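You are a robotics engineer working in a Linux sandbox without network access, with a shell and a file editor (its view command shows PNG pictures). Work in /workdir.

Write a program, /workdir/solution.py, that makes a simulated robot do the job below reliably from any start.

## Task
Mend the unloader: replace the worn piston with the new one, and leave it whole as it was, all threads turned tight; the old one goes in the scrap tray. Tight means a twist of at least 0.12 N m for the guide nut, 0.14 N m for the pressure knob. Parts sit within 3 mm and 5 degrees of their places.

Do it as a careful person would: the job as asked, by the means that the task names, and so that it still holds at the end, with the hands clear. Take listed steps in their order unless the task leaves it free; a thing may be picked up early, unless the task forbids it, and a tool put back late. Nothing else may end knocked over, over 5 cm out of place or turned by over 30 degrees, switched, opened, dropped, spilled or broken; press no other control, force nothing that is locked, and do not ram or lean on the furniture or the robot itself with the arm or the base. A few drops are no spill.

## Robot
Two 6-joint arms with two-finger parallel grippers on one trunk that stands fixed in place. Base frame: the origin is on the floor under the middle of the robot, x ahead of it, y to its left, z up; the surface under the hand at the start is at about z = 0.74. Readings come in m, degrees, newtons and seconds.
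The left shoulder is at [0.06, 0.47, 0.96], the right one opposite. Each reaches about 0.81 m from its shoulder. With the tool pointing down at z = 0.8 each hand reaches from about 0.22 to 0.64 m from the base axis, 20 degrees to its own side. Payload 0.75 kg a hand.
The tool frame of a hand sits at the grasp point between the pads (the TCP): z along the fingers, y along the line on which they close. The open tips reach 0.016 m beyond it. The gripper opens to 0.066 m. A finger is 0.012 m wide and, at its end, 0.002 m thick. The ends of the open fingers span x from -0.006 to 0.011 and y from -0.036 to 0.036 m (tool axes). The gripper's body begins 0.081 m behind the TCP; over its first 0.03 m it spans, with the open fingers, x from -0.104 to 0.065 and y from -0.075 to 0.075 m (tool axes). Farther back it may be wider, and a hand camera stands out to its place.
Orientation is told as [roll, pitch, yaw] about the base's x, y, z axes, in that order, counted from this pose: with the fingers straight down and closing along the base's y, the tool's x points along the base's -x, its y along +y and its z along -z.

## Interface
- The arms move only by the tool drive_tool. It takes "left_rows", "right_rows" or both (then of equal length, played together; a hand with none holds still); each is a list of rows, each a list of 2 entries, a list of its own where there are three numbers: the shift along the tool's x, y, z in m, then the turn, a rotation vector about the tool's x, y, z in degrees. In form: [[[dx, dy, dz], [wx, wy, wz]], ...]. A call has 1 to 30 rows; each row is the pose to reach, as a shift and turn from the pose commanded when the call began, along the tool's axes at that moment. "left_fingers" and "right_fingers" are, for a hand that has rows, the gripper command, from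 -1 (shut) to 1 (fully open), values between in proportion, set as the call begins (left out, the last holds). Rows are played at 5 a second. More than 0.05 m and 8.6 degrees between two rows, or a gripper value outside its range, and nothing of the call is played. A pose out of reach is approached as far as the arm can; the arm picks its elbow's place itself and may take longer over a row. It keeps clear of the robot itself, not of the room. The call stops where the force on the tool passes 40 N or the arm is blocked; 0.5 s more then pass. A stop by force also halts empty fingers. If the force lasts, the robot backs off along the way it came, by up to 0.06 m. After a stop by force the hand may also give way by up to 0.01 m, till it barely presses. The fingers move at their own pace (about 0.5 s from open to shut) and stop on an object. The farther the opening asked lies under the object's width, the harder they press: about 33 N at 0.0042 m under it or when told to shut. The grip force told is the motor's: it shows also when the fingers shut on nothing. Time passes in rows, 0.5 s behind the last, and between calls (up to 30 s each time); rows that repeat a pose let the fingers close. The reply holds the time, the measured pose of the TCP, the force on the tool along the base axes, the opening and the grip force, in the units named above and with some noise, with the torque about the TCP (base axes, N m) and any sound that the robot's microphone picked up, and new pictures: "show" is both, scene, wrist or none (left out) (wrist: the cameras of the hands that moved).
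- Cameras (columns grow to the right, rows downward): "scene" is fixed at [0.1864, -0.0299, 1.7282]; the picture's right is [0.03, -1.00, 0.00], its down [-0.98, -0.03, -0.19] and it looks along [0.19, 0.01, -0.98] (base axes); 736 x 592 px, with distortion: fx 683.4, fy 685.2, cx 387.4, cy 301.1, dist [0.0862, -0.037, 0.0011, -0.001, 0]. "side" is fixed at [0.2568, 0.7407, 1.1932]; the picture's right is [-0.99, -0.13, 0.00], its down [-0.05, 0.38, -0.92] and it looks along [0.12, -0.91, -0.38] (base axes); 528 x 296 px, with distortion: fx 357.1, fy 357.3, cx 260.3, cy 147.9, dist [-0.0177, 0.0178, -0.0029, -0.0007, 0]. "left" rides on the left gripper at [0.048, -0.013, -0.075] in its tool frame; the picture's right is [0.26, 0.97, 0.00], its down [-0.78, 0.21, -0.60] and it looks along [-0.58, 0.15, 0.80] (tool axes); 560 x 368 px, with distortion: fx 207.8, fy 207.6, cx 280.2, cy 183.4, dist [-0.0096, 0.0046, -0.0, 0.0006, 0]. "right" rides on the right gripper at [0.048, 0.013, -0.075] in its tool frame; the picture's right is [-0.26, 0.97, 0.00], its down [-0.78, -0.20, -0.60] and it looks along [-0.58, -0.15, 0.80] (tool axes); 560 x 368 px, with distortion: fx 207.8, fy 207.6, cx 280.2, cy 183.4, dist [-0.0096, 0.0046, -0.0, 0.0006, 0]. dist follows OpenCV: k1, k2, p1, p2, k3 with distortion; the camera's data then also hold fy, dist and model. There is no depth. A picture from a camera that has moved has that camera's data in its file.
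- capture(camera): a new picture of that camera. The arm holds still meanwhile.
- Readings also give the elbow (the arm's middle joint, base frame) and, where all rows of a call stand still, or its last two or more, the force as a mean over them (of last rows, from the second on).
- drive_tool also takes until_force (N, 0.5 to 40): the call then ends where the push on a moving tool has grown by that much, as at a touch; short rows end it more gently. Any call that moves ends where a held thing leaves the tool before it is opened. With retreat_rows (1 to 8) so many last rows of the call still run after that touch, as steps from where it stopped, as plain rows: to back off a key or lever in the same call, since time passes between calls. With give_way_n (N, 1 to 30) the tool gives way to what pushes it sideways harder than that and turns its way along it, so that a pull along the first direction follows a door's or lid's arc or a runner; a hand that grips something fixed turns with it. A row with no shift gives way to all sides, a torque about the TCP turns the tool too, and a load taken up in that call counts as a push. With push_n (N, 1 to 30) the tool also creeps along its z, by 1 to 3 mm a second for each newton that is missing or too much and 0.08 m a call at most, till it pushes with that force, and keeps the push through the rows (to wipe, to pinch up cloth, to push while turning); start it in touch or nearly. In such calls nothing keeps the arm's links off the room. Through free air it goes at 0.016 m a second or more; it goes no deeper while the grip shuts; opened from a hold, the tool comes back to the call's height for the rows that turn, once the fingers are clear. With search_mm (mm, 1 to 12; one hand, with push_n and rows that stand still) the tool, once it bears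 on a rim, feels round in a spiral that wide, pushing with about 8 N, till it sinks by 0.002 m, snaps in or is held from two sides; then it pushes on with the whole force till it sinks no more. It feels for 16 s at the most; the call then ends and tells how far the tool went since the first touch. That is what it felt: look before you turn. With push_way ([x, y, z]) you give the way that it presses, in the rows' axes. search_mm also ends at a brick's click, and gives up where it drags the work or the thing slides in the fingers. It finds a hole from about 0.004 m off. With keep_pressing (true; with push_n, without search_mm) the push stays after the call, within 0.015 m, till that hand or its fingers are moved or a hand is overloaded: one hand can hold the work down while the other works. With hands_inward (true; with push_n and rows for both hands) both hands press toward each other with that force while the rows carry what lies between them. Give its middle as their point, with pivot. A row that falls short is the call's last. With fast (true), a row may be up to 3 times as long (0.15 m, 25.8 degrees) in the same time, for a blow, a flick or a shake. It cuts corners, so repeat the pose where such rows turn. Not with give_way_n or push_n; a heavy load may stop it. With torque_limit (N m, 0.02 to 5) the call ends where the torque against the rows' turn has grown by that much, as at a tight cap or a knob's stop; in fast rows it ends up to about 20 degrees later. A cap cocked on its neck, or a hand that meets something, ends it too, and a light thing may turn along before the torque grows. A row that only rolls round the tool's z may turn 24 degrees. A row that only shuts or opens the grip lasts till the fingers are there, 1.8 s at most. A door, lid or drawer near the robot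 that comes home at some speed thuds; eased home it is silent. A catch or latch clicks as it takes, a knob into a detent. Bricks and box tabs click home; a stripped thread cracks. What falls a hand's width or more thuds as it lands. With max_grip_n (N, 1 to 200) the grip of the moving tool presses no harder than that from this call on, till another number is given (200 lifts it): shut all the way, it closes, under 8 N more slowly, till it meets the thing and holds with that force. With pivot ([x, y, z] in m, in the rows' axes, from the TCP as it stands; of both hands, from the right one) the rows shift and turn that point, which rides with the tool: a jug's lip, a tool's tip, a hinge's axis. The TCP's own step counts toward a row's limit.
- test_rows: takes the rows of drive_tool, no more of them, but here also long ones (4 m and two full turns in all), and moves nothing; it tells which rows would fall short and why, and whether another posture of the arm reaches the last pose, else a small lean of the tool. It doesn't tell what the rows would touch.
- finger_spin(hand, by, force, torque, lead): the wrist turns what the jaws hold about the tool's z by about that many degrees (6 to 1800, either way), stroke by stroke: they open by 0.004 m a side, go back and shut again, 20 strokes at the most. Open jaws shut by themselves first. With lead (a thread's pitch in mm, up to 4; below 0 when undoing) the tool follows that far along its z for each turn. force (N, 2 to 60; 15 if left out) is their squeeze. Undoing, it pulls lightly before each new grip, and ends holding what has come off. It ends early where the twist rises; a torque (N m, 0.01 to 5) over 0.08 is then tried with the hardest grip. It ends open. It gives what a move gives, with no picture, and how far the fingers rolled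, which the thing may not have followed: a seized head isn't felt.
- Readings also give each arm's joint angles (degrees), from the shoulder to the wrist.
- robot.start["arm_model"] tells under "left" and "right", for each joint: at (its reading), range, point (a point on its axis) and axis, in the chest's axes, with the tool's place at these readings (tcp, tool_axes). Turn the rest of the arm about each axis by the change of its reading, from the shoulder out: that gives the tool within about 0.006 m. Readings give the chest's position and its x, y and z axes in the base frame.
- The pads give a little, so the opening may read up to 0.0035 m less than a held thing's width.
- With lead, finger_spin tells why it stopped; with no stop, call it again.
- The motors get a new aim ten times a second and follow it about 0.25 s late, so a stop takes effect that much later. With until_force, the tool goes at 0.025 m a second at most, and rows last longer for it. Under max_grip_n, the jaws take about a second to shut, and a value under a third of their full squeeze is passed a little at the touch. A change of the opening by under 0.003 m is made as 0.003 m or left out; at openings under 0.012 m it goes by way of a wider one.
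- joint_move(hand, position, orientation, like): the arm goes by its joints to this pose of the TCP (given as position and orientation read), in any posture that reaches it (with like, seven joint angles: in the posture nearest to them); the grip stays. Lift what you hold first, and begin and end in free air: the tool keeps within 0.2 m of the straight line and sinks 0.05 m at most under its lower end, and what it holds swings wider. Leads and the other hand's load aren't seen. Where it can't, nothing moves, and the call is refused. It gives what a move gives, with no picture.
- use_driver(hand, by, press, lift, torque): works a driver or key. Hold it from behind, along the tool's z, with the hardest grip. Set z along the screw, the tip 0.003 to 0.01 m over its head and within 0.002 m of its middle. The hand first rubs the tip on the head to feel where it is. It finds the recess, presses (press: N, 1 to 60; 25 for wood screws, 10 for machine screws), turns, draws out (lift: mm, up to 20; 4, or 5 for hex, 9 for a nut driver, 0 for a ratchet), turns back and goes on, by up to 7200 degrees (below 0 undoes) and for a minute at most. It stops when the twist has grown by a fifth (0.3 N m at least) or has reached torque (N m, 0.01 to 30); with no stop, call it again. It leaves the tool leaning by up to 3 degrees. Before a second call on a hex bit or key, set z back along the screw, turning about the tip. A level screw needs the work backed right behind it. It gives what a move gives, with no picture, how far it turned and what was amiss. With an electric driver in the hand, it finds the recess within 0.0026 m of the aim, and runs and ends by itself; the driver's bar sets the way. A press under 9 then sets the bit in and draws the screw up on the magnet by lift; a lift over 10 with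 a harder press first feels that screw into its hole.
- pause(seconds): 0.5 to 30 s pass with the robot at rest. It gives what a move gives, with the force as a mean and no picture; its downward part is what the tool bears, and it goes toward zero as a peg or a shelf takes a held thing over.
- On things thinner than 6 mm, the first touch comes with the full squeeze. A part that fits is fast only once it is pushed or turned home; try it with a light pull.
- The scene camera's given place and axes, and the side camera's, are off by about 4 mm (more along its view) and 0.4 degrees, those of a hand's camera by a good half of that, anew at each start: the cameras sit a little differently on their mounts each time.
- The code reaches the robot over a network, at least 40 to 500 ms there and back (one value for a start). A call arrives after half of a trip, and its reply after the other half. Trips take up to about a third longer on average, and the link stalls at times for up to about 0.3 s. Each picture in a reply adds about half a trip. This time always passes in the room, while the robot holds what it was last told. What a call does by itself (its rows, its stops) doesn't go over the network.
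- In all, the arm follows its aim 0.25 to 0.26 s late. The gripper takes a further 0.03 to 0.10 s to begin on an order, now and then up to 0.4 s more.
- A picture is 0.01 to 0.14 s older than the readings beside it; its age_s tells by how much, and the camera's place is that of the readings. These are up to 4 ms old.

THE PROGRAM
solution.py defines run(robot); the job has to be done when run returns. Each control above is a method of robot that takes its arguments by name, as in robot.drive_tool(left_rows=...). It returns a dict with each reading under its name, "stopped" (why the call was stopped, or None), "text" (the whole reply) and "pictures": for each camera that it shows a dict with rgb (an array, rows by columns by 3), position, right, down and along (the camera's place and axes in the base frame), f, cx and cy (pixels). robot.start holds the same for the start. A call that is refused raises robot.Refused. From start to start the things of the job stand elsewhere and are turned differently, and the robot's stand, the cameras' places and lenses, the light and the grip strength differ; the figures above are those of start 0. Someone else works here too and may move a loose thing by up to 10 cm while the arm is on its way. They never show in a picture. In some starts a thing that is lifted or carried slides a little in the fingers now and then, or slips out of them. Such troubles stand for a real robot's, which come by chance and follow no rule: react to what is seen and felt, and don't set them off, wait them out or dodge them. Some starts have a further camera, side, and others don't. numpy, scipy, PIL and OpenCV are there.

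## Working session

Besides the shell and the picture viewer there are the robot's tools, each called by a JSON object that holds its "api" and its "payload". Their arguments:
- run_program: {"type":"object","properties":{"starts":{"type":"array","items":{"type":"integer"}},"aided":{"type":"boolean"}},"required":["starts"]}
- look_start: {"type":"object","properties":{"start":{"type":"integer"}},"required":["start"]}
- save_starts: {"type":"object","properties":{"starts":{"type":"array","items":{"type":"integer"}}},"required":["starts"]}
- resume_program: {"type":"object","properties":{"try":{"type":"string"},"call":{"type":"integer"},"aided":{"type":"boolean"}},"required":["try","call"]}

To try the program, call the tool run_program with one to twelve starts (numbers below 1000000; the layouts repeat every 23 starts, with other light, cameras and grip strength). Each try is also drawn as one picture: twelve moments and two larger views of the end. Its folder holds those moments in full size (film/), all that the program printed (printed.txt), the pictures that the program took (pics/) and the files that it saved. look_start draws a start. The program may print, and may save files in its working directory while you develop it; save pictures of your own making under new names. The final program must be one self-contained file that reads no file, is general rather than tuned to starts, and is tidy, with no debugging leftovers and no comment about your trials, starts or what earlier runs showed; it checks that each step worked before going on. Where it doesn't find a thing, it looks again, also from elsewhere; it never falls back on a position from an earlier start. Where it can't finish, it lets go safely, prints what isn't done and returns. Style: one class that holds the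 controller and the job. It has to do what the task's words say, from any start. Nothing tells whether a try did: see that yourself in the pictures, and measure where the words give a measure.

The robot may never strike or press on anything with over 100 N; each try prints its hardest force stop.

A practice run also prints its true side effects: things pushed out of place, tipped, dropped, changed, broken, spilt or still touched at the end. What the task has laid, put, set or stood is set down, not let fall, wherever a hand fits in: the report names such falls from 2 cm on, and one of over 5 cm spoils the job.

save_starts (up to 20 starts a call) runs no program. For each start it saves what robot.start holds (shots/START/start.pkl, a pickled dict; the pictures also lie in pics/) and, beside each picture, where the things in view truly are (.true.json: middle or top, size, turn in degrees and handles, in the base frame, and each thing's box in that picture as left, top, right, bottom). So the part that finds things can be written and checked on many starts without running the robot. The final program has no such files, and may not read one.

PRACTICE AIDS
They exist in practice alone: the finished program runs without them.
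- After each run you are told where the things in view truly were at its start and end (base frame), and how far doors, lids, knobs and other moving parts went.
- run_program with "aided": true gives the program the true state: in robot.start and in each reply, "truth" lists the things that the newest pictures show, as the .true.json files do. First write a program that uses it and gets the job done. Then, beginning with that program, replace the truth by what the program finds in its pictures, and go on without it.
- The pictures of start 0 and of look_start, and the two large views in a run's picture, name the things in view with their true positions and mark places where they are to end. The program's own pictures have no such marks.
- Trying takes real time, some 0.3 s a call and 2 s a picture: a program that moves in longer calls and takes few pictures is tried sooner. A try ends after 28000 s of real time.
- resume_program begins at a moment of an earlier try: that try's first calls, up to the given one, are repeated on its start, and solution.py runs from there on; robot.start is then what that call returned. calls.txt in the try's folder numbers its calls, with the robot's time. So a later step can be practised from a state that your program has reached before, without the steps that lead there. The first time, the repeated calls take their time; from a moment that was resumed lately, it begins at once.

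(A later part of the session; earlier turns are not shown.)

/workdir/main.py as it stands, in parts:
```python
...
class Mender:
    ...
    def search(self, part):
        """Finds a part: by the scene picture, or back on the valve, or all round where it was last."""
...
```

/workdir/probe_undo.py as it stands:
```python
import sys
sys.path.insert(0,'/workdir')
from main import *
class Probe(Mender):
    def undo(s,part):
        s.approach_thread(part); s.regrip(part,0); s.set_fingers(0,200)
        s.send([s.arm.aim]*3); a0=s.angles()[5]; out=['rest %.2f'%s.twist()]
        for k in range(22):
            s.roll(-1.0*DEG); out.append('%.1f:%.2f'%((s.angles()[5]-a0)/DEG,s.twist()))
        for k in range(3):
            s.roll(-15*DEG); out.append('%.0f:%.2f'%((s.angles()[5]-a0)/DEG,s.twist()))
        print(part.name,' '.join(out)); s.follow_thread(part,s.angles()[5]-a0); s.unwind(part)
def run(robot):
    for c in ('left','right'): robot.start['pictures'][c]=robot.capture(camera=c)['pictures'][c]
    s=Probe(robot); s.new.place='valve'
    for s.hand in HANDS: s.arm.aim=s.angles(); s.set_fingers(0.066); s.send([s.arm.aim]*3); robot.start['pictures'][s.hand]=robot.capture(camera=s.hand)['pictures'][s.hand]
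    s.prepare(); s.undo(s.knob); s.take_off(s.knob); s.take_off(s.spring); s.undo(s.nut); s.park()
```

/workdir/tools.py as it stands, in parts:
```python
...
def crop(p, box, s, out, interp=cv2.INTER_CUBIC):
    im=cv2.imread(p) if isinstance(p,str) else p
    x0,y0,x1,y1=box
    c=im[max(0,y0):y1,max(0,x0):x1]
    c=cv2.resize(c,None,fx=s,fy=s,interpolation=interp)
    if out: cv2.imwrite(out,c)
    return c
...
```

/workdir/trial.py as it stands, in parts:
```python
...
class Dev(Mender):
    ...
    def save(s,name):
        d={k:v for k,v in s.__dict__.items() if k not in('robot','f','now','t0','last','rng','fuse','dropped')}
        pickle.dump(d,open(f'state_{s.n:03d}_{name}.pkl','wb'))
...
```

{"api": "run_program", "payload": {"starts": [3012,3013,3014,3015,3016,3017,3018,3019,3020,3021,3022,3023], "aided": false}}

```text
start 3012: the program ran to its end; ended at 606 s after 321 calls; force stops 0; side effects: none; picture: runs/067_start3012/film.png
truly, at the start (base frame, m): new piston middle [0.397, -0.166, 0.772], turned -76.0 degrees; pressure knob middle [0.44, -0.07, 0.825], turned -90.0 degrees; scrap tray top [0.455, 0.144, 0.744], turned -86.0 degrees; scrap tray middle [0.455, 0.144, 0.753], turned -86.0 degrees; piston collar middle [0.38, -0.235, 0.747], turned -90.0 degrees; brush strip middle [0.41, -0.412, 0.758], turned 0.0 degrees; brush strip middle [0.41, -0.462, 0.758], turned 0.0 degrees
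truly, at the end (base frame, m): new piston middle [0.44, -0.07, 0.812], turned -71.0 degrees; pressure knob middle [0.44, -0.07, 0.825], turned 111.0 degrees; worn piston middle [0.428, 0.109, 0.776], turned -79.0 degrees; scrap tray top [0.455, 0.144, 0.744], turned -86.0 degrees; brush strip middle [0.41, -0.412, 0.758], turned 0.0 degrees; brush strip middle [0.41, -0.462, 0.758], turned 0.0 degrees; brush strip middle [0.41, -0.512, 0.758], turned 0.0 degrees; brush strip middle [0.41, -0.562, 0.758], turned 0.0 degrees; piston collar middle [0.38, -0.235, 0.747], turned -90.0 degrees; scrap tray middle [0.455, 0.144, 0.753], turned -86.0 degrees
Trouble: the guide nut is not where it was.
The unloader is mended.

start 3013: the program ran to its end; ended at 618 s after 297 calls; force stops 0; side effects: none; picture: runs/067_start3013/film.png
truly, at the start (base frame, m): new piston middle [0.332, -0.15, 0.772], turned -164.0 degrees; pressure knob middle [0.44, -0.07, 0.825], turned -90.0 degrees; scrap tray top [0.385, 0.146, 0.744], turned -81.0 degrees; scrap tray middle [0.385, 0.146, 0.753], turned -81.0 degrees; piston collar middle [0.38, -0.235, 0.747], turned -90.0 degrees; brush strip middle [0.41, -0.412, 0.758], turned 0.0 degrees; brush strip middle [0.41, -0.462, 0.758], turned 0.0 degrees; brush strip middle [0.41, -0.512, 0.758], turned 0.0 degrees; leaflet middle [0.699, -0.127, 0.873], turned -98.0 degrees
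truly, at the end (base frame, m): new piston middle [0.44, -0.07, 0.812], turned -167.0 degrees; pressure knob middle [0.44, -0.07, 0.825], turned 114.0 degrees; worn piston middle [0.343, 0.102, 0.776], turned -74.0 degrees; scrap tray top [0.385, 0.146, 0.744], turned -81.0 degrees; brush strip middle [0.41, -0.412, 0.758], turned 0.0 degrees; brush strip middle [0.41, -0.462, 0.758], turned 0.0 degrees; brush strip middle [0.41, -0.512, 0.758], turned 0.0 degrees; brush strip middle [0.41, -0.562, 0.758], turned 0.0 degrees; piston collar middle [0.38, -0.235, 0.747], turned -90.0 degrees; scrap tray middle [0.385, 0.146, 0.753], turned -81.0 degrees
The unloader is mended.

start 3014: the program ran to its end; ended at 497 s after 289 calls; force stops 0; side effects: none; picture: runs/067_start3014/film.png
truly, at the start (base frame, m): new piston middle [0.401, 0.036, 0.772], turned 138.0 degrees; pressure knob middle [0.44, 0.13, 0.825], turned -90.0 degrees; scrap tray top [0.414, 0.326, 0.744], turned -60.0 degrees; piston collar middle [0.38, -0.035, 0.747], turned -90.0 degrees; brush strip middle [0.41, -0.212, 0.758], turned 0.0 degrees; brush strip middle [0.41, -0.262, 0.758], turned 0.0 degrees; scrap tray middle [0.414, 0.326, 0.753], turned -60.0 degrees; leaflet middle [0.648, 0.09, 0.873], turned -89.0 degrees; brush strip middle [0.41, -0.312, 0.758], turned 0.0 degrees; brush strip middle [0.41, -0.362, 0.758], turned 0.0 degrees
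truly, at the end (base frame, m): new piston middle [0.44, 0.13, 0.812], turned 147.0 degrees; valve spring middle [0.441, 0.13, 0.835], turned -89.0 degrees; guide nut middle [0.44, 0.13, 0.811], turned 46.0 degrees; pressure knob middle [0.44, 0.13, 0.825], turned 103.0 degrees; worn piston middle [0.412, 0.327, 0.776], turned -71.0 degrees; scrap tray top [0.414, 0.326, 0.744], turned -60.0 degrees; brush strip middle [0.41, -0.362, 0.758], turned 0.0 degrees; brush strip middle [0.41, -0.312, 0.758], turned 0.0 degrees; scrap tray middle [0.414, 0.326, 0.753], turned -60.0 degrees; brush strip middle [0.41, -0.262, 0.758], turned 0.0 degrees; brush strip middle [0.41, -0.212, 0.758], turned 0.0 degrees
The unloader is mended.

start 3015: the program ran to its end; ended at 781 s after 395 calls; force stops 0; side effects: none; picture: runs/067_start3015/film.png
truly, at the start (base frame, m): new piston middle [0.411, -0.188, 0.772], turned 72.0 degrees; pressure knob middle [0.44, 0.03, 0.825], turned -90.0 degrees; scrap tray top [0.352, 0.17, 0.744], turned -65.0 degrees; piston collar middle [0.38, -0.135, 0.747], turned -90.0 degrees; brush strip middle [0.41, -0.312, 0.758], turned 0.0 degrees; scrap tray middle [0.352, 0.17, 0.753], turned -65.0 degrees; brush strip middle [0.41, -0.362, 0.758], turned 0.0 degrees; leaflet middle [0.628, 0.109, 0.873], turned -84.0 degrees; brush strip middle [0.41, -0.412, 0.758], turned 0.0 degrees; brush strip middle [0.41, -0.462, 0.758], turned 0.0 degrees
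truly, at the end (base frame, m): new piston middle [0.44, 0.03, 0.812], turned 102.0 degrees; guide nut middle [0.44, 0.03, 0.811], turned 38.0 degrees; pressure knob middle [0.44, 0.03, 0.825], turned 115.0 degrees; worn piston middle [0.351, 0.17, 0.776], turned -86.0 degrees; scrap tray top [0.352, 0.17, 0.744], turned -65.0 degrees; brush strip middle [0.41, -0.412, 0.758], turned 0.0 degrees; brush strip middle [0.41, -0.462, 0.758], turned 0.0 degrees; brush strip middle [0.41, -0.362, 0.758], turned 0.0 degrees; brush strip middle [0.41, -0.312, 0.758], turned 0.0 degrees; scrap tray middle [0.352, 0.17, 0.753], turned -65.0 degrees; piston collar middle [0.38, -0.135, 0.747], turned -90.0 degrees
The unloader is mended.

start 3016: the program ran to its end; ended at 584 s after 297 calls; force stops 0; side effects: none; picture: runs/067_start3016/film.png
truly, at the start (base frame, m): new piston middle [0.276, -0.168, 0.772], turned 15.0 degrees; pressure knob middle [0.44, -0.02, 0.825], turned -90.0 degrees; scrap tray top [0.375, 0.133, 0.744], turned -98.0 degrees; scrap tray middle [0.375, 0.133, 0.753], turned -98.0 degrees; piston collar middle [0.38, -0.185, 0.747], turned -90.0 degrees; brush strip middle [0.41, -0.362, 0.758], turned 0.0 degrees; brush strip middle [0.41, -0.412, 0.758], turned 0.0 degrees; leaflet middle [0.638, -0.08, 0.873], turned -93.0 degrees; brush strip middle [0.41, -0.462, 0.758], turned 0.0 degrees; brush strip middle [0.41, -0.512, 0.758], turned 0.0 degrees
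truly, at the end (base frame, m): new piston middle [0.44, -0.02, 0.812], turned 8.0 degrees; pressure knob middle [0.44, -0.02, 0.825], turned 48.0 degrees; worn piston middle [0.354, 0.103, 0.776], turned -79.0 degrees; scrap tray top [0.375, 0.133, 0.744], turned -98.0 degrees; brush strip middle [0.41, -0.412, 0.758], turned 0.0 degrees; brush strip middle [0.41, -0.462, 0.758], turned 0.0 degrees; brush strip middle [0.41, -0.362, 0.758], turned 0.0 degrees; brush strip middle [0.41, -0.512, 0.758], turned 0.0 degrees; piston collar middle [0.38, -0.185, 0.747], turned -90.0 degrees; scrap tray middle [0.375, 0.133, 0.753], turned -98.0 degrees
The unloader is mended.

start 3017: the program ran to its end; ended at 532 s after 312 calls; force stops 0; side effects: none; picture: runs/067_start3017/film.png
truly, at the start (base frame, m): new piston middle [0.452, -0.162, 0.772], turned 19.0 degrees; pressure knob middle [0.44, -0.02, 0.825], turned -90.0 degrees; scrap tray top [0.362, 0.184, 0.744], turned -53.0 degrees; scrap tray middle [0.362, 0.184, 0.753], turned -53.0 degrees; piston collar middle [0.38, -0.185, 0.747], turned -90.0 degrees; brush strip middle [0.41, -0.362, 0.758], turned 0.0 degrees; leaflet middle [0.648, -0.061, 0.873], turned -101.0 degrees; brush strip middle [0.41, -0.412, 0.758], turned 0.0 degrees
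truly, at the end (base frame, m): new piston middle [0.44, -0.02, 0.812], turned 31.0 degrees; pressure knob middle [0.44, -0.02, 0.825], turned 80.0 degrees; worn piston middle [0.343, 0.152, 0.776], turned -75.0 degrees; scrap tray top [0.362, 0.184, 0.744], turned -53.0 degrees; brush strip middle [0.41, -0.412, 0.758], turned 0.0 degrees; brush strip middle [0.41, -0.462, 0.758], turned 0.0 degrees; brush strip middle [0.41, -0.362, 0.758], turned 0.0 degrees; brush strip middle [0.41, -0.512, 0.758], turned 0.0 degrees; scrap tray middle [0.362, 0.184, 0.753], turned -53.0 degrees; piston collar middle [0.38, -0.185, 0.747], turned -90.0 degrees
The unloader is mended.

start 3018: the program ran to its end; ended at 567 s after 318 calls; force stops 0; side effects: none; picture: runs/067_start3018/film.png
truly, at the start (base frame, m): new piston middle [0.303, -0.115, 0.772], turned 38.0 degrees; pressure knob middle [0.44, 0.03, 0.825], turned -90.0 degrees; scrap tray top [0.402, 0.218, 0.744], turned -119.0 degrees; scrap tray middle [0.402, 0.218, 0.753], turned -119.0 degrees; piston collar middle [0.38, -0.135, 0.747], turned -90.0 degrees; brush strip middle [0.41, -0.312, 0.758], turned 0.0 degrees; leaflet middle [0.649, -0.046, 0.873], turned -85.0 degrees; brush strip middle [0.41, -0.362, 0.758], turned 0.0 degrees
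truly, at the end (base frame, m): new piston middle [0.44, 0.03, 0.812], turned 57.0 degrees; valve spring middle [0.439, 0.031, 0.835], turned -91.0 degrees; guide nut middle [0.44, 0.03, 0.811], turned 40.0 degrees; pressure knob middle [0.44, 0.03, 0.825], turned 119.0 degrees; worn piston middle [0.4, 0.22, 0.776], turned -76.0 degrees; scrap tray top [0.402, 0.218, 0.744], turned -119.0 degrees; brush strip middle [0.41, -0.412, 0.758], turned 0.0 degrees; brush strip middle [0.41, -0.462, 0.758], turned 0.0 degrees; brush strip middle [0.41, -0.362, 0.758], turned 0.0 degrees; brush strip middle [0.41, -0.312, 0.758], turned 0.0 degrees; scrap tray middle [0.402, 0.218, 0.753], turned -119.0 degrees; piston collar middle [0.38, -0.135, 0.747], turned -90.0 degrees
The unloader is mended.

start 3019: the program ran to its end; ended at 545 s after 313 calls; force stops 0; side effects: none; picture: runs/067_start3019/film.png
truly, at the start (base frame, m): new piston middle [0.315, 0.009, 0.772], turned 152.0 degrees; pressure knob middle [0.44, -0.02, 0.825], turned -90.0 degrees; scrap tray top [0.421, 0.135, 0.744], turned -66.0 degrees; piston collar middle [0.38, -0.185, 0.747], turned -90.0 degrees; brush strip middle [0.41, -0.362, 0.758], turned 0.0 degrees; brush strip middle [0.41, -0.412, 0.758], turned 0.0 degrees; scrap tray middle [0.421, 0.135, 0.753], turned -66.0 degrees; brush strip middle [0.41, -0.462, 0.758], turned 0.0 degrees; leaflet middle [0.692, -0.026, 0.873], turned -102.0 degrees; brush strip middle [0.41, -0.512, 0.758], turned 0.0 degrees
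truly, at the end (base frame, m): new piston middle [0.44, -0.02, 0.812], turned 140.0 degrees; pressure knob middle [0.44, -0.02, 0.825], turned 92.0 degrees; worn piston middle [0.396, 0.094, 0.776], turned -81.0 degrees; scrap tray top [0.421, 0.135, 0.744], turned -66.0 degrees; brush strip middle [0.41, -0.412, 0.758], turned 0.0 degrees; brush strip middle [0.41, -0.462, 0.758], turned 0.0 degrees; brush strip middle [0.41, -0.362, 0.758], turned 0.0 degrees; brush strip middle [0.41, -0.512, 0.758], turned 0.0 degrees; piston collar middle [0.38, -0.185, 0.747], turned -90.0 degrees; scrap tray middle [0.421, 0.135, 0.753], turned -66.0 degrees
The unloader is mended.

start 3020: the program ran to its end; ended at 964 s after 467 calls; force stops 0; side effects: none; picture: runs/067_start3020/film.png
truly, at the start (base frame, m): new piston middle [0.39, 0.147, 0.772], turned -38.0 degrees; pressure knob middle [0.49, 0.08, 0.825], turned -90.0 degrees; scrap tray top [0.419, 0.246, 0.744], turned -89.0 degrees; piston collar middle [0.43, -0.085, 0.747], turned -90.0 degrees; scrap tray middle [0.419, 0.246, 0.753], turned -89.0 degrees; brush strip middle [0.46, -0.262, 0.758], turned 0.0 degrees; brush strip middle [0.46, -0.312, 0.758], turned 0.0 degrees
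truly, at the end (base frame, m): new piston middle [0.49, 0.08, 0.812], turned -37.0 degrees; valve spring middle [0.49, 0.08, 0.835], turned -88.0 degrees; guide nut middle [0.49, 0.08, 0.811], turned 92.0 degrees; pressure knob middle [0.49, 0.08, 0.825], turned 42.0 degrees; worn piston middle [0.416, 0.248, 0.776], turned -80.0 degrees; scrap tray top [0.419, 0.246, 0.744], turned -89.0 degrees; brush strip middle [0.46, -0.412, 0.758], turned 0.0 degrees; brush strip middle [0.46, -0.362, 0.758], turned 0.0 degrees; brush strip middle [0.46, -0.312, 0.758], turned 0.0 degrees; scrap tray middle [0.419, 0.246, 0.753], turned -89.0 degrees; brush strip middle [0.46, -0.262, 0.758], turned 0.0 degrees
Trouble: the guide nut slipped out of the fingers.
Trouble: the pressure knob is not where it was.
The unloader is mended.

start 3021: the program ran to its end; ended at 597 s after 351 calls; force stops 0; side effects: none; picture: runs/067_start3021/film.png
truly, at the start (base frame, m): new piston middle [0.497, 0.044, 0.772], turned -107.0 degrees; pressure knob middle [0.44, -0.07, 0.825], turned -90.0 degrees; scrap tray top [0.371, 0.113, 0.744], turned -126.0 degrees; scrap tray middle [0.371, 0.113, 0.753], turned -126.0 degrees; piston collar middle [0.38, -0.235, 0.747], turned -90.0 degrees; brush strip middle [0.41, -0.412, 0.758], turned 0.0 degrees; brush strip middle [0.41, -0.462, 0.758], turned 0.0 degrees; leaflet middle [0.695, -0.068, 0.873], turned -99.0 degrees; brush strip middle [0.41, -0.512, 0.758], turned 0.0 degrees
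truly, at the end (base frame, m): new piston middle [0.44, -0.07, 0.812], turned -70.0 degrees; pressure knob middle [0.44, -0.07, 0.825], turned 117.0 degrees; worn piston middle [0.369, 0.112, 0.776], turned -75.0 degrees; scrap tray top [0.371, 0.113, 0.744], turned -126.0 degrees; brush strip middle [0.41, -0.412, 0.758], turned 0.0 degrees; brush strip middle [0.41, -0.462, 0.758], turned 0.0 degrees; brush strip middle [0.41, -0.512, 0.758], turned 0.0 degrees; brush strip middle [0.41, -0.562, 0.758], turned 0.0 degrees; piston collar middle [0.38, -0.235, 0.747], turned -90.0 degrees; scrap tray middle [0.371, 0.113, 0.753], turned -126.0 degrees
The unloader is mended.

start 3022: the program ran to its end; ended at 566 s after 332 calls; force stops 0; side effects: none; picture: runs/067_start3022/film.png
truly, at the start (base frame, m): new piston middle [0.298, -0.027, 0.772], turned 83.0 degrees; pressure knob middle [0.44, -0.07, 0.825], turned -90.0 degrees; scrap tray top [0.365, 0.103, 0.744], turned -87.0 degrees; piston collar middle [0.38, -0.235, 0.747], turned -90.0 degrees; scrap tray middle [0.365, 0.103, 0.753], turned -87.0 degrees; leaflet middle [0.635, -0.19, 0.873], turned -84.0 degrees; brush strip middle [0.41, -0.412, 0.758], turned 0.0 degrees; brush strip middle [0.41, -0.462, 0.758], turned 0.0 degrees; brush strip middle [0.41, -0.512, 0.758], turned 0.0 degrees
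truly, at the end (base frame, m): new piston middle [0.44, -0.07, 0.812], turned 67.0 degrees; pressure knob middle [0.44, -0.07, 0.825], turned 51.0 degrees; worn piston middle [0.342, 0.066, 0.776], turned -76.0 degrees; scrap tray top [0.365, 0.103, 0.744], turned -87.0 degrees; brush strip middle [0.41, -0.412, 0.758], turned 0.0 degrees; brush strip middle [0.41, -0.462, 0.758], turned 0.0 degrees; brush strip middle [0.41, -0.512, 0.758], turned 0.0 degrees; brush strip middle [0.41, -0.562, 0.758], turned 0.0 degrees; piston collar middle [0.38, -0.235, 0.747], turned -90.0 degrees; scrap tray middle [0.365, 0.103, 0.753], turned -87.0 degrees
The unloader is mended.

start 3023: the program ran to its end; ended at 636 s after 305 calls; force stops 0; side effects: none; picture: runs/067_start3023/film.png
truly, at the start (base frame, m): new piston middle [0.493, -0.006, 0.772], turned -130.0 degrees; pressure knob middle [0.49, 0.13, 0.825], turned -90.0 degrees; scrap tray top [0.359, 0.293, 0.744], turned -93.0 degrees; piston collar middle [0.43, -0.035, 0.747], turned -90.0 degrees; brush strip middle [0.46, -0.212, 0.758], turned 0.0 degrees; brush strip middle [0.46, -0.262, 0.758], turned 0.0 degrees; brush strip middle [0.46, -0.312, 0.758], turned 0.0 degrees; scrap tray middle [0.359, 0.293, 0.753], turned -93.0 degrees; brush strip middle [0.46, -0.362, 0.758], turned 0.0 degrees
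truly, at the end (base frame, m): new piston middle [0.49, 0.13, 0.812], turned -121.0 degrees; valve spring middle [0.489, 0.131, 0.835], turned -91.0 degrees; guide nut middle [0.49, 0.13, 0.811], turned -9.0 degrees; pressure knob middle [0.49, 0.13, 0.825], turned 91.0 degrees; worn piston middle [0.359, 0.294, 0.776], turned -82.0 degrees; scrap tray top [0.359, 0.293, 0.744], turned -93.0 degrees; scrap tray middle [0.359, 0.293, 0.753], turned -93.0 degrees; brush strip middle [0.46, -0.362, 0.758], turned 0.0 degrees; brush strip middle [0.46, -0.312, 0.758], turned 0.0 degrees; brush strip middle [0.46, -0.262, 0.758], turned 0.0 degrees; brush strip middle [0.46, -0.212, 0.758], turned 0.0 degrees
The unloader is mended.
```

View /workdir/runs/067_start3020/film.png

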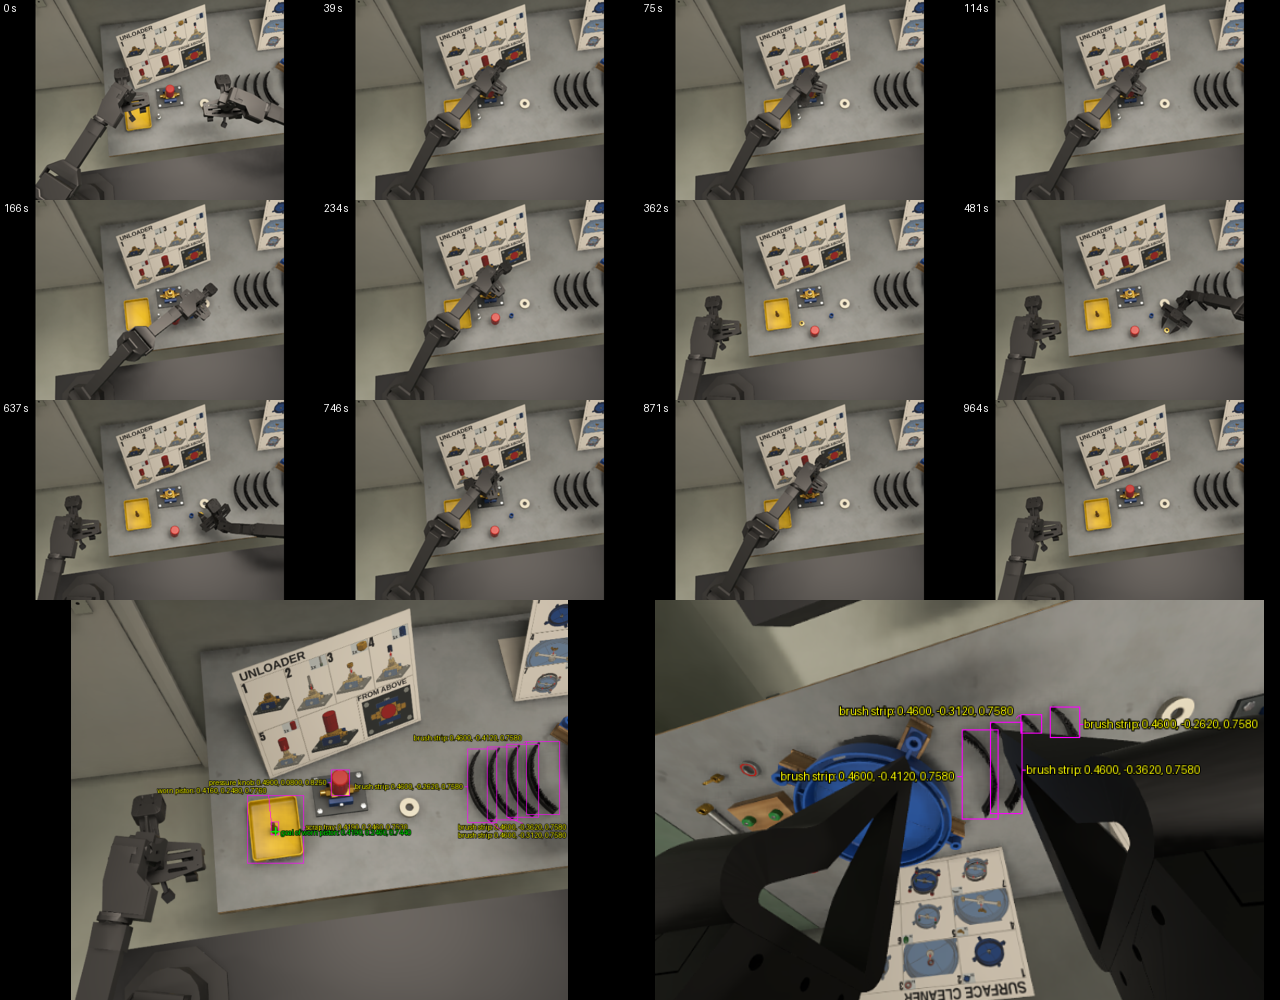

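```bash
cd /workdir && cp probe_undo.py solution.py
```

```text
(no output)
```

{"api": "resume_program", "payload": {"try": "067_start3020", "call": 467, "aided": true}}

```text
start 3020: the program ran to its end; ended at 1213 s after 160 calls; force stops 0; side effects: none; picture: runs/068_start3020/film.png
truly, at the start (base frame, m): new piston middle [0.39, 0.147, 0.772], turned -38.0 degrees; pressure knob middle [0.49, 0.08, 0.825], turned -90.0 degrees; scrap tray top [0.419, 0.246, 0.744], turned -89.0 degrees; piston collar middle [0.43, -0.085, 0.747], turned -90.0 degrees; scrap tray middle [0.419, 0.246, 0.753], turned -89.0 degrees; brush strip middle [0.46, -0.262, 0.758], turned 0.0 degrees; brush strip middle [0.46, -0.312, 0.758], turned 0.0 degrees
truly, at the end (base frame, m): new piston middle [0.49, 0.08, 0.812], turned -37.0 degrees; valve spring middle [0.379, -0.002, 0.756], turned -102.0 degrees; guide nut middle [0.49, 0.08, 0.811], turned 157.0 degrees; pressure knob middle [0.366, 0.077, 0.773], turned -57.0 degrees; worn piston middle [0.416, 0.248, 0.776], turned -80.0 degrees; scrap tray top [0.419, 0.246, 0.744], turned -89.0 degrees; brush strip middle [0.46, -0.412, 0.758], turned 0.0 degrees; brush strip middle [0.46, -0.362, 0.758], turned 0.0 degrees; brush strip middle [0.46, -0.312, 0.758], turned 0.0 degrees; brush strip middle [0.46, -0.262, 0.758], turned 0.0 degrees; scrap tray middle [0.419, 0.246, 0.753], turned -89.0 degrees
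pressure knob rest -0.04 -0.1:-0.13 -0.3:-0.29 -1.0:-0.25 -2.1:-0.32 -3.2:-0.32 -3.8:-0.31 -4.8:-0.30 -5.8:-0.30 -6.9:-0.29 -7.9:-0.31 -9.0:-0.28 -10.3:-0.20 -11.0:-0.25 -12.5:-0.19 -13.3:-0.23 -14.3:-0.22 -15.3:-0.20 -16.6:-0.20 -17.8:-0.21 -18.6:-0.16 -20.0:-0.17 -20.8:-0.12 -36:-0.03 -51:-0.04 -66:0.01
guide nut rest 0.05 -0.4:-0.03 -1.2:-0.09 -1.9:-0.13 -2.2:-0.24 -3.2:-0.24 -4.1:-0.23 -5.2:-0.25 -6.1:-0.24 -7.1:-0.29 -8.1:-0.24 -9.1:-0.29 -10.3:-0.21 -11.4:-0.19 -12.4:-0.20 -13.5:-0.21 -14.6:-0.22 -15.8:-0.14 -16.5:-0.14 -17.6:-0.19 -18.8:-0.15 -19.6:-0.15 -20.8:-0.10 -36:-0.06 -51:-0.02 -66:-0.06
```

```bash
cd /workdir && cp main.py solution.py && cmp solution.py runs/067_start3020/solution.py && echo "final restored"
```

```text
final restored
```

{"api": "run_program", "payload": {"starts": [4101,4102,4103,4104,4105,4106,4107,4108,4109,4110,4111,4112], "aided": false}}

```text
start 4101: the program ran to its end; ended at 649 s after 322 calls; force stops 0; side effects: none; picture: runs/069_start4101/film.png
truly, at the start (base frame, m): new piston middle [0.39, 0.147, 0.772], turned -38.0 degrees; pressure knob middle [0.49, 0.08, 0.825], turned -90.0 degrees; scrap tray top [0.419, 0.246, 0.744], turned -89.0 degrees; scrap tray middle [0.419, 0.246, 0.753], turned -89.0 degrees; piston collar middle [0.43, -0.085, 0.747], turned -90.0 degrees; brush strip middle [0.46, -0.262, 0.758], turned 0.0 degrees; brush strip middle [0.46, -0.312, 0.758], turned 0.0 degrees
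truly, at the end (base frame, m): new piston middle [0.49, 0.08, 0.812], turned -36.0 degrees; valve spring middle [0.489, 0.08, 0.835], turned -89.0 degrees; guide nut middle [0.49, 0.08, 0.811], turned 31.0 degrees; pressure knob middle [0.49, 0.08, 0.825], turned 102.0 degrees; worn piston middle [0.42, 0.247, 0.776], turned -79.0 degrees; scrap tray top [0.419, 0.246, 0.744], turned -89.0 degrees; brush strip middle [0.46, -0.412, 0.758], turned 0.0 degrees; brush strip middle [0.46, -0.362, 0.758], turned 0.0 degrees; brush strip middle [0.46, -0.312, 0.758], turned 0.0 degrees; brush strip middle [0.46, -0.262, 0.758], turned 0.0 degrees; scrap tray middle [0.419, 0.246, 0.753], turned -89.0 degrees
The unloader is mended.

start 4102: the program ran to its end; ended at 554 s after 313 calls; force stops 0; side effects: none; picture: runs/069_start4102/film.png
truly, at the start (base frame, m): new piston middle [0.497, 0.044, 0.772], turned -107.0 degrees; pressure knob middle [0.44, -0.07, 0.825], turned -90.0 degrees; scrap tray top [0.371, 0.113, 0.744], turned -126.0 degrees; scrap tray middle [0.371, 0.113, 0.753], turned -126.0 degrees; piston collar middle [0.38, -0.235, 0.747], turned -90.0 degrees; brush strip middle [0.41, -0.412, 0.758], turned 0.0 degrees
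truly, at the end (base frame, m): new piston middle [0.44, -0.07, 0.812], turned -70.0 degrees; pressure knob middle [0.44, -0.07, 0.825], turned 110.0 degrees; worn piston middle [0.369, 0.108, 0.776], turned -74.0 degrees; scrap tray top [0.371, 0.113, 0.744], turned -126.0 degrees; brush strip middle [0.41, -0.412, 0.758], turned 0.0 degrees; brush strip middle [0.41, -0.462, 0.758], turned 0.0 degrees; brush strip middle [0.41, -0.512, 0.758], turned 0.0 degrees; brush strip middle [0.41, -0.562, 0.758], turned 0.0 degrees; piston collar middle [0.38, -0.235, 0.747], turned -90.0 degrees; scrap tray middle [0.371, 0.113, 0.753], turned -126.0 degrees
The unloader is mended.

start 4103: the program ran to its end; ended at 693 s after 366 calls; force stops 0; side effects: none; picture: runs/069_start4103/film.png
truly, at the start (base frame, m): new piston middle [0.298, -0.027, 0.772], turned 83.0 degrees; pressure knob middle [0.44, -0.07, 0.825], turned -90.0 degrees; scrap tray top [0.365, 0.103, 0.744], turned -87.0 degrees; scrap tray middle [0.365, 0.103, 0.753], turned -87.0 degrees; piston collar middle [0.38, -0.235, 0.747], turned -90.0 degrees; brush strip middle [0.41, -0.412, 0.758], turned 0.0 degrees; leaflet middle [0.635, -0.19, 0.873], turned -84.0 degrees; brush strip middle [0.41, -0.462, 0.758], turned 0.0 degrees; brush strip middle [0.41, -0.512, 0.758], turned 0.0 degrees; brush strip middle [0.41, -0.562, 0.758], turned 0.0 degrees
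truly, at the end (base frame, m): new piston middle [0.44, -0.07, 0.812], turned 69.0 degrees; pressure knob middle [0.44, -0.07, 0.825], turned 117.0 degrees; worn piston middle [0.349, 0.068, 0.776], turned -77.0 degrees; scrap tray top [0.366, 0.103, 0.744], turned -87.0 degrees; brush strip middle [0.41, -0.412, 0.758], turned 0.0 degrees; brush strip middle [0.41, -0.462, 0.758], turned 0.0 degrees; brush strip middle [0.41, -0.512, 0.758], turned 0.0 degrees; brush strip middle [0.41, -0.562, 0.758], turned 0.0 degrees; piston collar middle [0.38, -0.235, 0.747], turned -90.0 degrees; scrap tray middle [0.366, 0.103, 0.753], turned -87.0 degrees
Trouble: the spring slipped out of the fingers.
The unloader is mended.

start 4104: the program ran to its end; ended at 620 s after 327 calls; force stops 0; side effects: none; picture: runs/069_start4104/film.png
truly, at the start (base frame, m): new piston middle [0.493, -0.006, 0.772], turned -130.0 degrees; pressure knob middle [0.49, 0.13, 0.825], turned -90.0 degrees; scrap tray top [0.359, 0.293, 0.744], turned -93.0 degrees; piston collar middle [0.43, -0.035, 0.747], turned -90.0 degrees; brush strip middle [0.46, -0.212, 0.758], turned 0.0 degrees; brush strip middle [0.46, -0.262, 0.758], turned 0.0 degrees; scrap tray middle [0.359, 0.293, 0.753], turned -93.0 degrees; brush strip middle [0.46, -0.312, 0.758], turned 0.0 degrees; brush strip middle [0.46, -0.362, 0.758], turned 0.0 degrees
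truly, at the end (base frame, m): new piston middle [0.49, 0.13, 0.812], turned -119.0 degrees; valve spring middle [0.49, 0.131, 0.835], turned -88.0 degrees; guide nut middle [0.49, 0.13, 0.811], turned -6.0 degrees; pressure knob middle [0.49, 0.13, 0.825], turned 116.0 degrees; worn piston middle [0.359, 0.294, 0.776], turned -82.0 degrees; scrap tray top [0.359, 0.293, 0.744], turned -93.0 degrees; scrap tray middle [0.359, 0.293, 0.753], turned -93.0 degrees; brush strip middle [0.46, -0.362, 0.758], turned 0.0 degrees; brush strip middle [0.46, -0.312, 0.758], turned 0.0 degrees; brush strip middle [0.46, -0.262, 0.758], turned 0.0 degrees; brush strip middle [0.46, -0.212, 0.758], turned 0.0 degrees
The unloader is mended.

start 4105: the program ran to its end; ended at 580 s after 315 calls; force stops 0; side effects: none; picture: runs/069_start4105/film.png
truly, at the start (base frame, m): new piston middle [0.289, -0.037, 0.772], turned -178.0 degrees; pressure knob middle [0.44, -0.07, 0.825], turned -90.0 degrees; scrap tray top [0.382, 0.118, 0.744], turned -95.0 degrees; scrap tray middle [0.382, 0.118, 0.753], turned -95.0 degrees; piston collar middle [0.38, -0.235, 0.747], turned -90.0 degrees; brush strip middle [0.41, -0.412, 0.758], turned 0.0 degrees; brush strip middle [0.41, -0.462, 0.758], turned 0.0 degrees; brush strip middle [0.41, -0.512, 0.758], turned 0.0 degrees; leaflet middle [0.701, 0.005, 0.873], turned -92.0 degrees
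truly, at the end (base frame, m): new piston middle [0.44, -0.07, 0.812], turned 166.0 degrees; pressure knob middle [0.44, -0.07, 0.825], turned 119.0 degrees; worn piston middle [0.33, 0.083, 0.776], turned -73.0 degrees; scrap tray top [0.382, 0.118, 0.744], turned -95.0 degrees; brush strip middle [0.41, -0.412, 0.758], turned 0.0 degrees; brush strip middle [0.41, -0.462, 0.758], turned 0.0 degrees; brush strip middle [0.41, -0.512, 0.758], turned 0.0 degrees; brush strip middle [0.41, -0.562, 0.758], turned 0.0 degrees; piston collar middle [0.38, -0.235, 0.747], turned -90.0 degrees; scrap tray middle [0.382, 0.118, 0.753], turned -95.0 degrees
The unloader is mended.

start 4106: the program ran to its end; ended at 579 s after 315 calls; force stops 0; side effects: none; picture: runs/069_start4106/film.png
truly, at the start (base frame, m): new piston middle [0.309, -0.031, 0.772], turned -116.0 degrees; pressure knob middle [0.44, 0.03, 0.825], turned -90.0 degrees; scrap tray top [0.392, 0.221, 0.744], turned -121.0 degrees; piston collar middle [0.38, -0.135, 0.747], turned -90.0 degrees; scrap tray middle [0.392, 0.221, 0.753], turned -121.0 degrees; brush strip middle [0.41, -0.312, 0.758], turned 0.0 degrees; brush strip middle [0.41, -0.362, 0.758], turned 0.0 degrees
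truly, at the end (base frame, m): new piston middle [0.44, 0.03, 0.812], turned -105.0 degrees; valve spring middle [0.44, 0.031, 0.835], turned -92.0 degrees; guide nut middle [0.44, 0.03, 0.811], turned -42.0 degrees; pressure knob middle [0.44, 0.03, 0.825], turned 114.0 degrees; worn piston middle [0.391, 0.223, 0.776], turned -78.0 degrees; scrap tray top [0.392, 0.221, 0.744], turned -121.0 degrees; brush strip middle [0.41, -0.412, 0.758], turned 0.0 degrees; brush strip middle [0.41, -0.462, 0.758], turned 0.0 degrees; brush strip middle [0.41, -0.362, 0.758], turned 0.0 degrees; brush strip middle [0.41, -0.312, 0.758], turned 0.0 degrees; scrap tray middle [0.392, 0.221, 0.753], turned -121.0 degrees; piston collar middle [0.38, -0.135, 0.747], turned -90.0 degrees
The unloader is mended.

start 4107: the program ran to its end; ended at 707 s after 388 calls; force stops 0; side effects: none; picture: runs/069_start4107/film.png
truly, at the start (base frame, m): new piston middle [0.462, -0.115, 0.772], turned 54.0 degrees; pressure knob middle [0.44, 0.03, 0.825], turned -90.0 degrees; scrap tray top [0.373, 0.205, 0.744], turned -74.0 degrees; piston collar middle [0.38, -0.135, 0.747], turned -90.0 degrees; brush strip middle [0.41, -0.312, 0.758], turned 0.0 degrees; scrap tray middle [0.373, 0.205, 0.753], turned -74.0 degrees; leaflet middle [0.644, -0.077, 0.873], turned -84.0 degrees; brush strip middle [0.41, -0.362, 0.758], turned 0.0 degrees; brush strip middle [0.41, -0.412, 0.758], turned 0.0 degrees
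truly, at the end (base frame, m): new piston middle [0.44, 0.03, 0.812], turned 77.0 degrees; pressure knob middle [0.44, 0.03, 0.825], turned -176.0 degrees; worn piston middle [0.372, 0.204, 0.776], turned -81.0 degrees; scrap tray top [0.373, 0.205, 0.744], turned -74.0 degrees; brush strip middle [0.41, -0.412, 0.758], turned 0.0 degrees; brush strip middle [0.41, -0.462, 0.758], turned 0.0 degrees; brush strip middle [0.41, -0.362, 0.758], turned 0.0 degrees; brush strip middle [0.41, -0.312, 0.758], turned 0.0 degrees; scrap tray middle [0.373, 0.205, 0.753], turned -74.0 degrees; piston collar middle [0.38, -0.135, 0.747], turned -90.0 degrees
Trouble: the pressure knob is not where it was.
The unloader is mended.

start 4108: the program ran to its end; ended at 666 s after 349 calls; force stops 0; side effects: none; picture: runs/069_start4108/film.png
truly, at the start (base frame, m): new piston middle [0.284, -0.103, 0.772], turned 59.0 degrees; pressure knob middle [0.44, 0.08, 0.825], turned -90.0 degrees; scrap tray top [0.414, 0.28, 0.744], turned -88.0 degrees; piston collar middle [0.38, -0.085, 0.747], turned -90.0 degrees; brush strip middle [0.41, -0.262, 0.758], turned 0.0 degrees; scrap tray middle [0.414, 0.28, 0.753], turned -88.0 degrees; brush strip middle [0.41, -0.312, 0.758], turned 0.0 degrees; leaflet middle [0.659, 0.008, 0.873], turned -106.0 degrees; brush strip middle [0.41, -0.362, 0.758], turned 0.0 degrees; brush strip middle [0.41, -0.412, 0.758], turned 0.0 degrees
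truly, at the end (base frame, m): new piston middle [0.44, 0.08, 0.812], turned 81.0 degrees; valve spring middle [0.441, 0.08, 0.835], turned -92.0 degrees; guide nut middle [0.44, 0.08, 0.811], turned -114.0 degrees; pressure knob middle [0.44, 0.08, 0.825], turned 115.0 degrees; worn piston middle [0.416, 0.281, 0.776], turned -69.0 degrees; scrap tray top [0.414, 0.28, 0.744], turned -88.0 degrees; brush strip middle [0.41, -0.412, 0.758], turned 0.0 degrees; brush strip middle [0.41, -0.362, 0.758], turned 0.0 degrees; brush strip middle [0.41, -0.312, 0.758], turned 0.0 degrees; brush strip middle [0.41, -0.262, 0.758], turned 0.0 degrees; scrap tray middle [0.414, 0.28, 0.753], turned -88.0 degrees
The spring has to be taken anew.
Trouble: the spring slipped out of the fingers.
The unloader is mended.

start 4109: the program ran to its end; ended at 550 s after 305 calls; force stops 0; side effects: none; picture: runs/069_start4109/film.png
truly, at the start (base frame, m): new piston middle [0.306, 0.003, 0.772], turned 133.0 degrees; pressure knob middle [0.44, 0.03, 0.825], turned -90.0 degrees; scrap tray top [0.387, 0.199, 0.744], turned -93.0 degrees; scrap tray middle [0.387, 0.199, 0.753], turned -93.0 degrees; piston collar middle [0.38, -0.135, 0.747], turned -90.0 degrees; brush strip middle [0.41, -0.312, 0.758], turned 0.0 degrees; brush strip middle [0.41, -0.362, 0.758], turned 0.0 degrees
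truly, at the end (base frame, m): new piston middle [0.44, 0.03, 0.812], turned 146.0 degrees; valve spring middle [0.441, 0.03, 0.835], turned -92.0 degrees; guide nut middle [0.44, 0.03, 0.811], turned -20.0 degrees; pressure knob middle [0.44, 0.03, 0.825], turned 114.0 degrees; worn piston middle [0.388, 0.199, 0.776], turned -80.0 degrees; scrap tray top [0.387, 0.199, 0.744], turned -93.0 degrees; brush strip middle [0.41, -0.412, 0.758], turned 0.0 degrees; brush strip middle [0.41, -0.462, 0.758], turned 0.0 degrees; brush strip middle [0.41, -0.362, 0.758], turned 0.0 degrees; brush strip middle [0.41, -0.312, 0.758], turned 0.0 degrees; scrap tray middle [0.387, 0.199, 0.753], turned -93.0 degrees; piston collar middle [0.38, -0.135, 0.747], turned -90.0 degrees
The unloader is mended.

start 4110: the program ran to its end; ended at 544 s after 302 calls; force stops 0; side effects: none; picture: runs/069_start4110/film.png
truly, at the start (base frame, m): new piston middle [0.431, 0.056, 0.772], turned -154.0 degrees; pressure knob middle [0.44, 0.13, 0.825], turned -90.0 degrees; scrap tray top [0.359, 0.281, 0.744], turned -68.0 degrees; piston collar middle [0.38, -0.035, 0.747], turned -90.0 degrees; brush strip middle [0.41, -0.212, 0.758], turned 0.0 degrees; brush strip middle [0.41, -0.262, 0.758], turned 0.0 degrees; brush strip middle [0.41, -0.312, 0.758], turned 0.0 degrees; scrap tray middle [0.359, 0.281, 0.753], turned -68.0 degrees; brush strip middle [0.41, -0.362, 0.758], turned 0.0 degrees
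truly, at the end (base frame, m): new piston middle [0.44, 0.13, 0.812], turned -148.0 degrees; valve spring middle [0.44, 0.13, 0.835], turned -86.0 degrees; guide nut middle [0.44, 0.13, 0.811], turned -11.0 degrees; pressure knob middle [0.44, 0.13, 0.825], turned 102.0 degrees; worn piston middle [0.359, 0.283, 0.776], turned -82.0 degrees; scrap tray top [0.359, 0.281, 0.744], turned -68.0 degrees; brush strip middle [0.41, -0.362, 0.758], turned 0.0 degrees; brush strip middle [0.41, -0.312, 0.758], turned 0.0 degrees; scrap tray middle [0.359, 0.281, 0.753], turned -68.0 degrees; brush strip middle [0.41, -0.262, 0.758], turned 0.0 degrees; brush strip middle [0.41, -0.212, 0.758], turned 0.0 degrees
Trouble: the guide nut slipped out of the fingers.
The unloader is mended.

start 4111: the program ran to its end; ended at 554 s after 306 calls; force stops 0; side effects: none; picture: runs/069_start4111/film.png
truly, at the start (base frame, m): new piston middle [0.429, -0.144, 0.772], turned 11.0 degrees; pressure knob middle [0.44, -0.07, 0.825], turned -90.0 degrees; scrap tray top [0.391, 0.135, 0.744], turned -87.0 degrees; scrap tray middle [0.391, 0.135, 0.753], turned -87.0 degrees; piston collar middle [0.38, -0.235, 0.747], turned -90.0 degrees; brush strip middle [0.41, -0.412, 0.758], turned 0.0 degrees; brush strip middle [0.41, -0.462, 0.758], turned 0.0 degrees; brush strip middle [0.41, -0.512, 0.758], turned 0.0 degrees
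truly, at the end (base frame, m): new piston middle [0.44, -0.07, 0.812], turned 16.0 degrees; pressure knob middle [0.44, -0.07, 0.825], turned -154.0 degrees; worn piston middle [0.361, 0.098, 0.776], turned -75.0 degrees; scrap tray top [0.391, 0.135, 0.744], turned -87.0 degrees; brush strip middle [0.41, -0.412, 0.758], turned 0.0 degrees; brush strip middle [0.41, -0.462, 0.758], turned 0.0 degrees; brush strip middle [0.41, -0.512, 0.758], turned 0.0 degrees; brush strip middle [0.41, -0.562, 0.758], turned 0.0 degrees; piston collar middle [0.38, -0.235, 0.747], turned -90.0 degrees; scrap tray middle [0.391, 0.135, 0.753], turned -87.0 degrees
The unloader is mended.

start 4112: the program ran to its end; ended at 560 s after 317 calls; force stops 0; side effects: none; picture: runs/069_start4112/film.png
truly, at the start (base frame, m): new piston middle [0.454, 0.001, 0.772], turned 120.0 degrees; pressure knob middle [0.44, 0.08, 0.825], turned -90.0 degrees; scrap tray top [0.422, 0.298, 0.744], turned -72.0 degrees; piston collar middle [0.38, -0.085, 0.747], turned -90.0 degrees; leaflet middle [0.615, -0.022, 0.873], turned -90.0 degrees; brush strip middle [0.41, -0.262, 0.758], turned 0.0 degrees; scrap tray middle [0.422, 0.298, 0.753], turned -72.0 degrees; brush strip middle [0.41, -0.312, 0.758], turned 0.0 degrees; brush strip middle [0.41, -0.362, 0.758], turned 0.0 degrees; brush strip middle [0.41, -0.412, 0.758], turned 0.0 degrees
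truly, at the end (base frame, m): new piston middle [0.44, 0.08, 0.812], turned 125.0 degrees; valve spring middle [0.44, 0.08, 0.835], turned -90.0 degrees; guide nut middle [0.44, 0.08, 0.811], turned 20.0 degrees; pressure knob middle [0.44, 0.08, 0.825], turned 59.0 degrees; worn piston middle [0.424, 0.298, 0.776], turned -70.0 degrees; scrap tray top [0.422, 0.298, 0.744], turned -72.0 degrees; brush strip middle [0.41, -0.412, 0.758], turned 0.0 degrees; brush strip middle [0.41, -0.362, 0.758], turned 0.0 degrees; brush strip middle [0.41, -0.312, 0.758], turned 0.0 degrees; brush strip middle [0.41, -0.262, 0.758], turned 0.0 degrees; scrap tray middle [0.422, 0.298, 0.753], turned -72.0 degrees
Trouble: the guide nut is not where it was.
The unloader is mended.
```

```bash
cd /workdir && python3 - <<'E'
from PIL import Image, ImageDraw
import glob,re
runs=['062_start2000']+['063_start%d'%s for s in (3001,3002,3007,3009)]+['067_start%d'%s for s in (3012,3013,3015,3016,3017,3019,3021,3022)]+['069_start%d'%s for s in (4102,4103,4105,4107,4111)]
o=Image.new('RGB',(6*300,3*260))
for i,r in enumerate(runs):
    p=sorted(f for f in glob.glob(f'runs/{r}/pics/*.png') if re.search('(left|right).png',f))[-2]
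    im=Image.open(p).convert('RGB').crop((180,0,380,173)).resize((300,260),Image.LANCZOS)
    ImageDraw.Draw(im).text((4,4),r[-4:]+' '+p.split('/')[-1],fill=(255,255,0))
    o.paste(im,(i%6*300,i//6*260))
o.save('v/a.jpg',quality=90)
E
```

```text
(no output)
```

View /workdir/v/a.jpg

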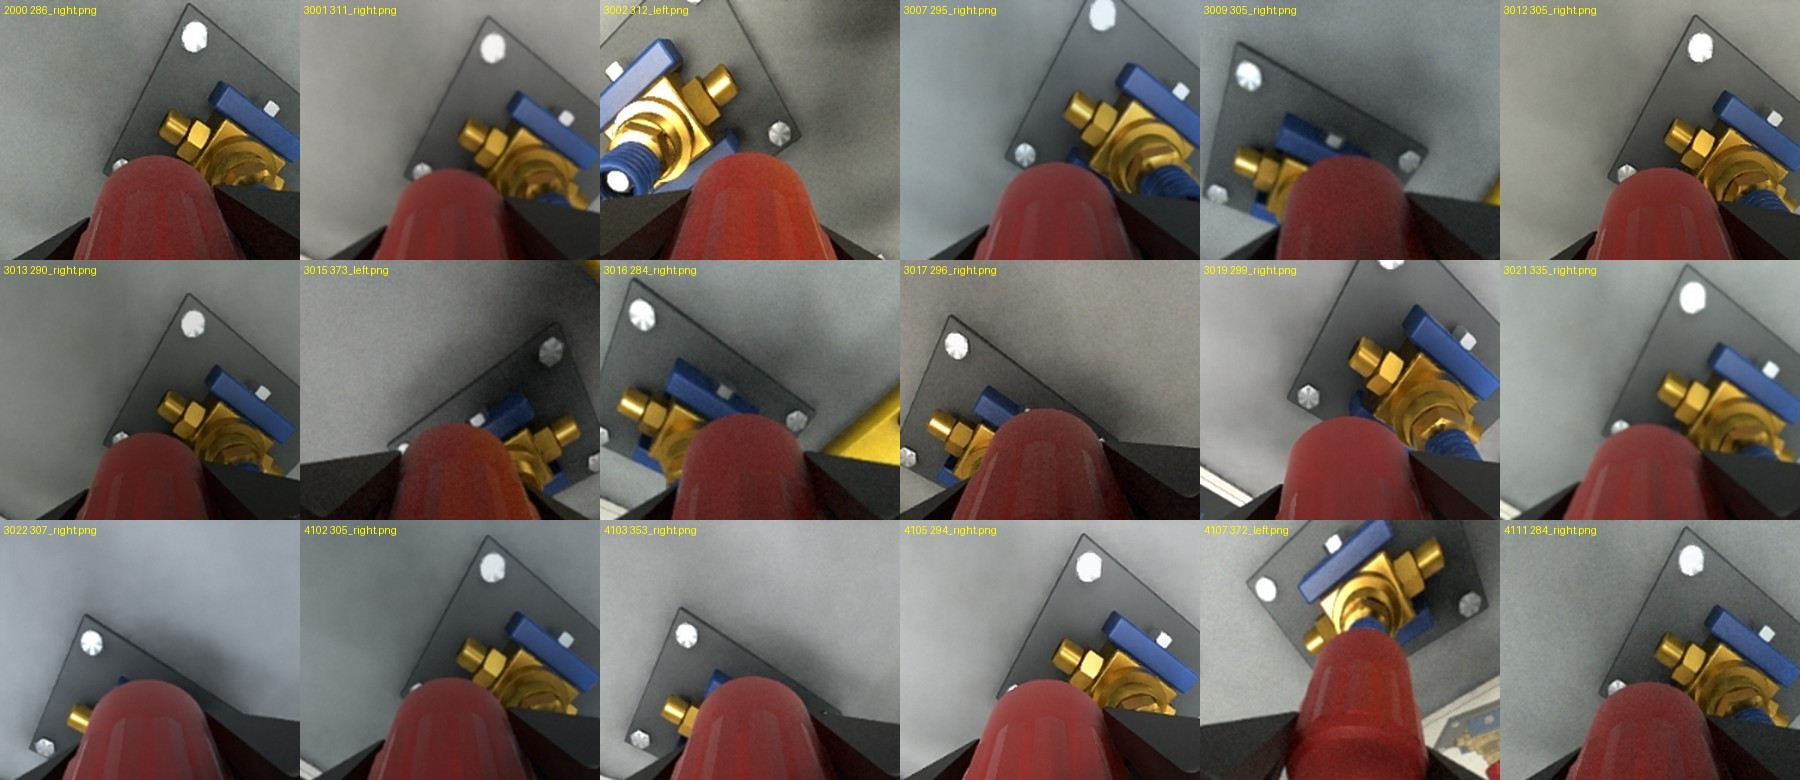

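```bash
cd /workdir && python3 - <<'E'
from PIL import Image, ImageDraw
import glob,re
runs=['062_start2000']+['063_start%d'%s for s in (3001,3002,3007,3009)]+['067_start%d'%s for s in (3012,3013,3015,3016,3017,3019,3021,3022)]+['069_start%d'%s for s in (4102,4103,4105,4107,4111)]
o=Image.new('RGB',(6*260,3*260))
for i,r in enumerate(runs):
    p=sorted(f for f in glob.glob(f'runs/{r}/pics/*.png') if re.search('(left|right).png',f))[-1]
    im=Image.open(p).convert('RGB').crop((220,25,340,145)).resize((260,260),Image.LANCZOS)
    ImageDraw.Draw(im).text((4,4),r[-4:]+' '+p.split('/')[-1],fill=(255,255,0))
    o.paste(im,(i%6*260,i//6*260))
o.save('v/a.jpg',quality=90)
E
cmp solution.py runs/069_start4112/solution.py && echo "solution.py is the tested file"; grep -nE "open\(|pickle|truth|import main|/workdir" solution.py | head
```

```text
solution.py is the tested file
```

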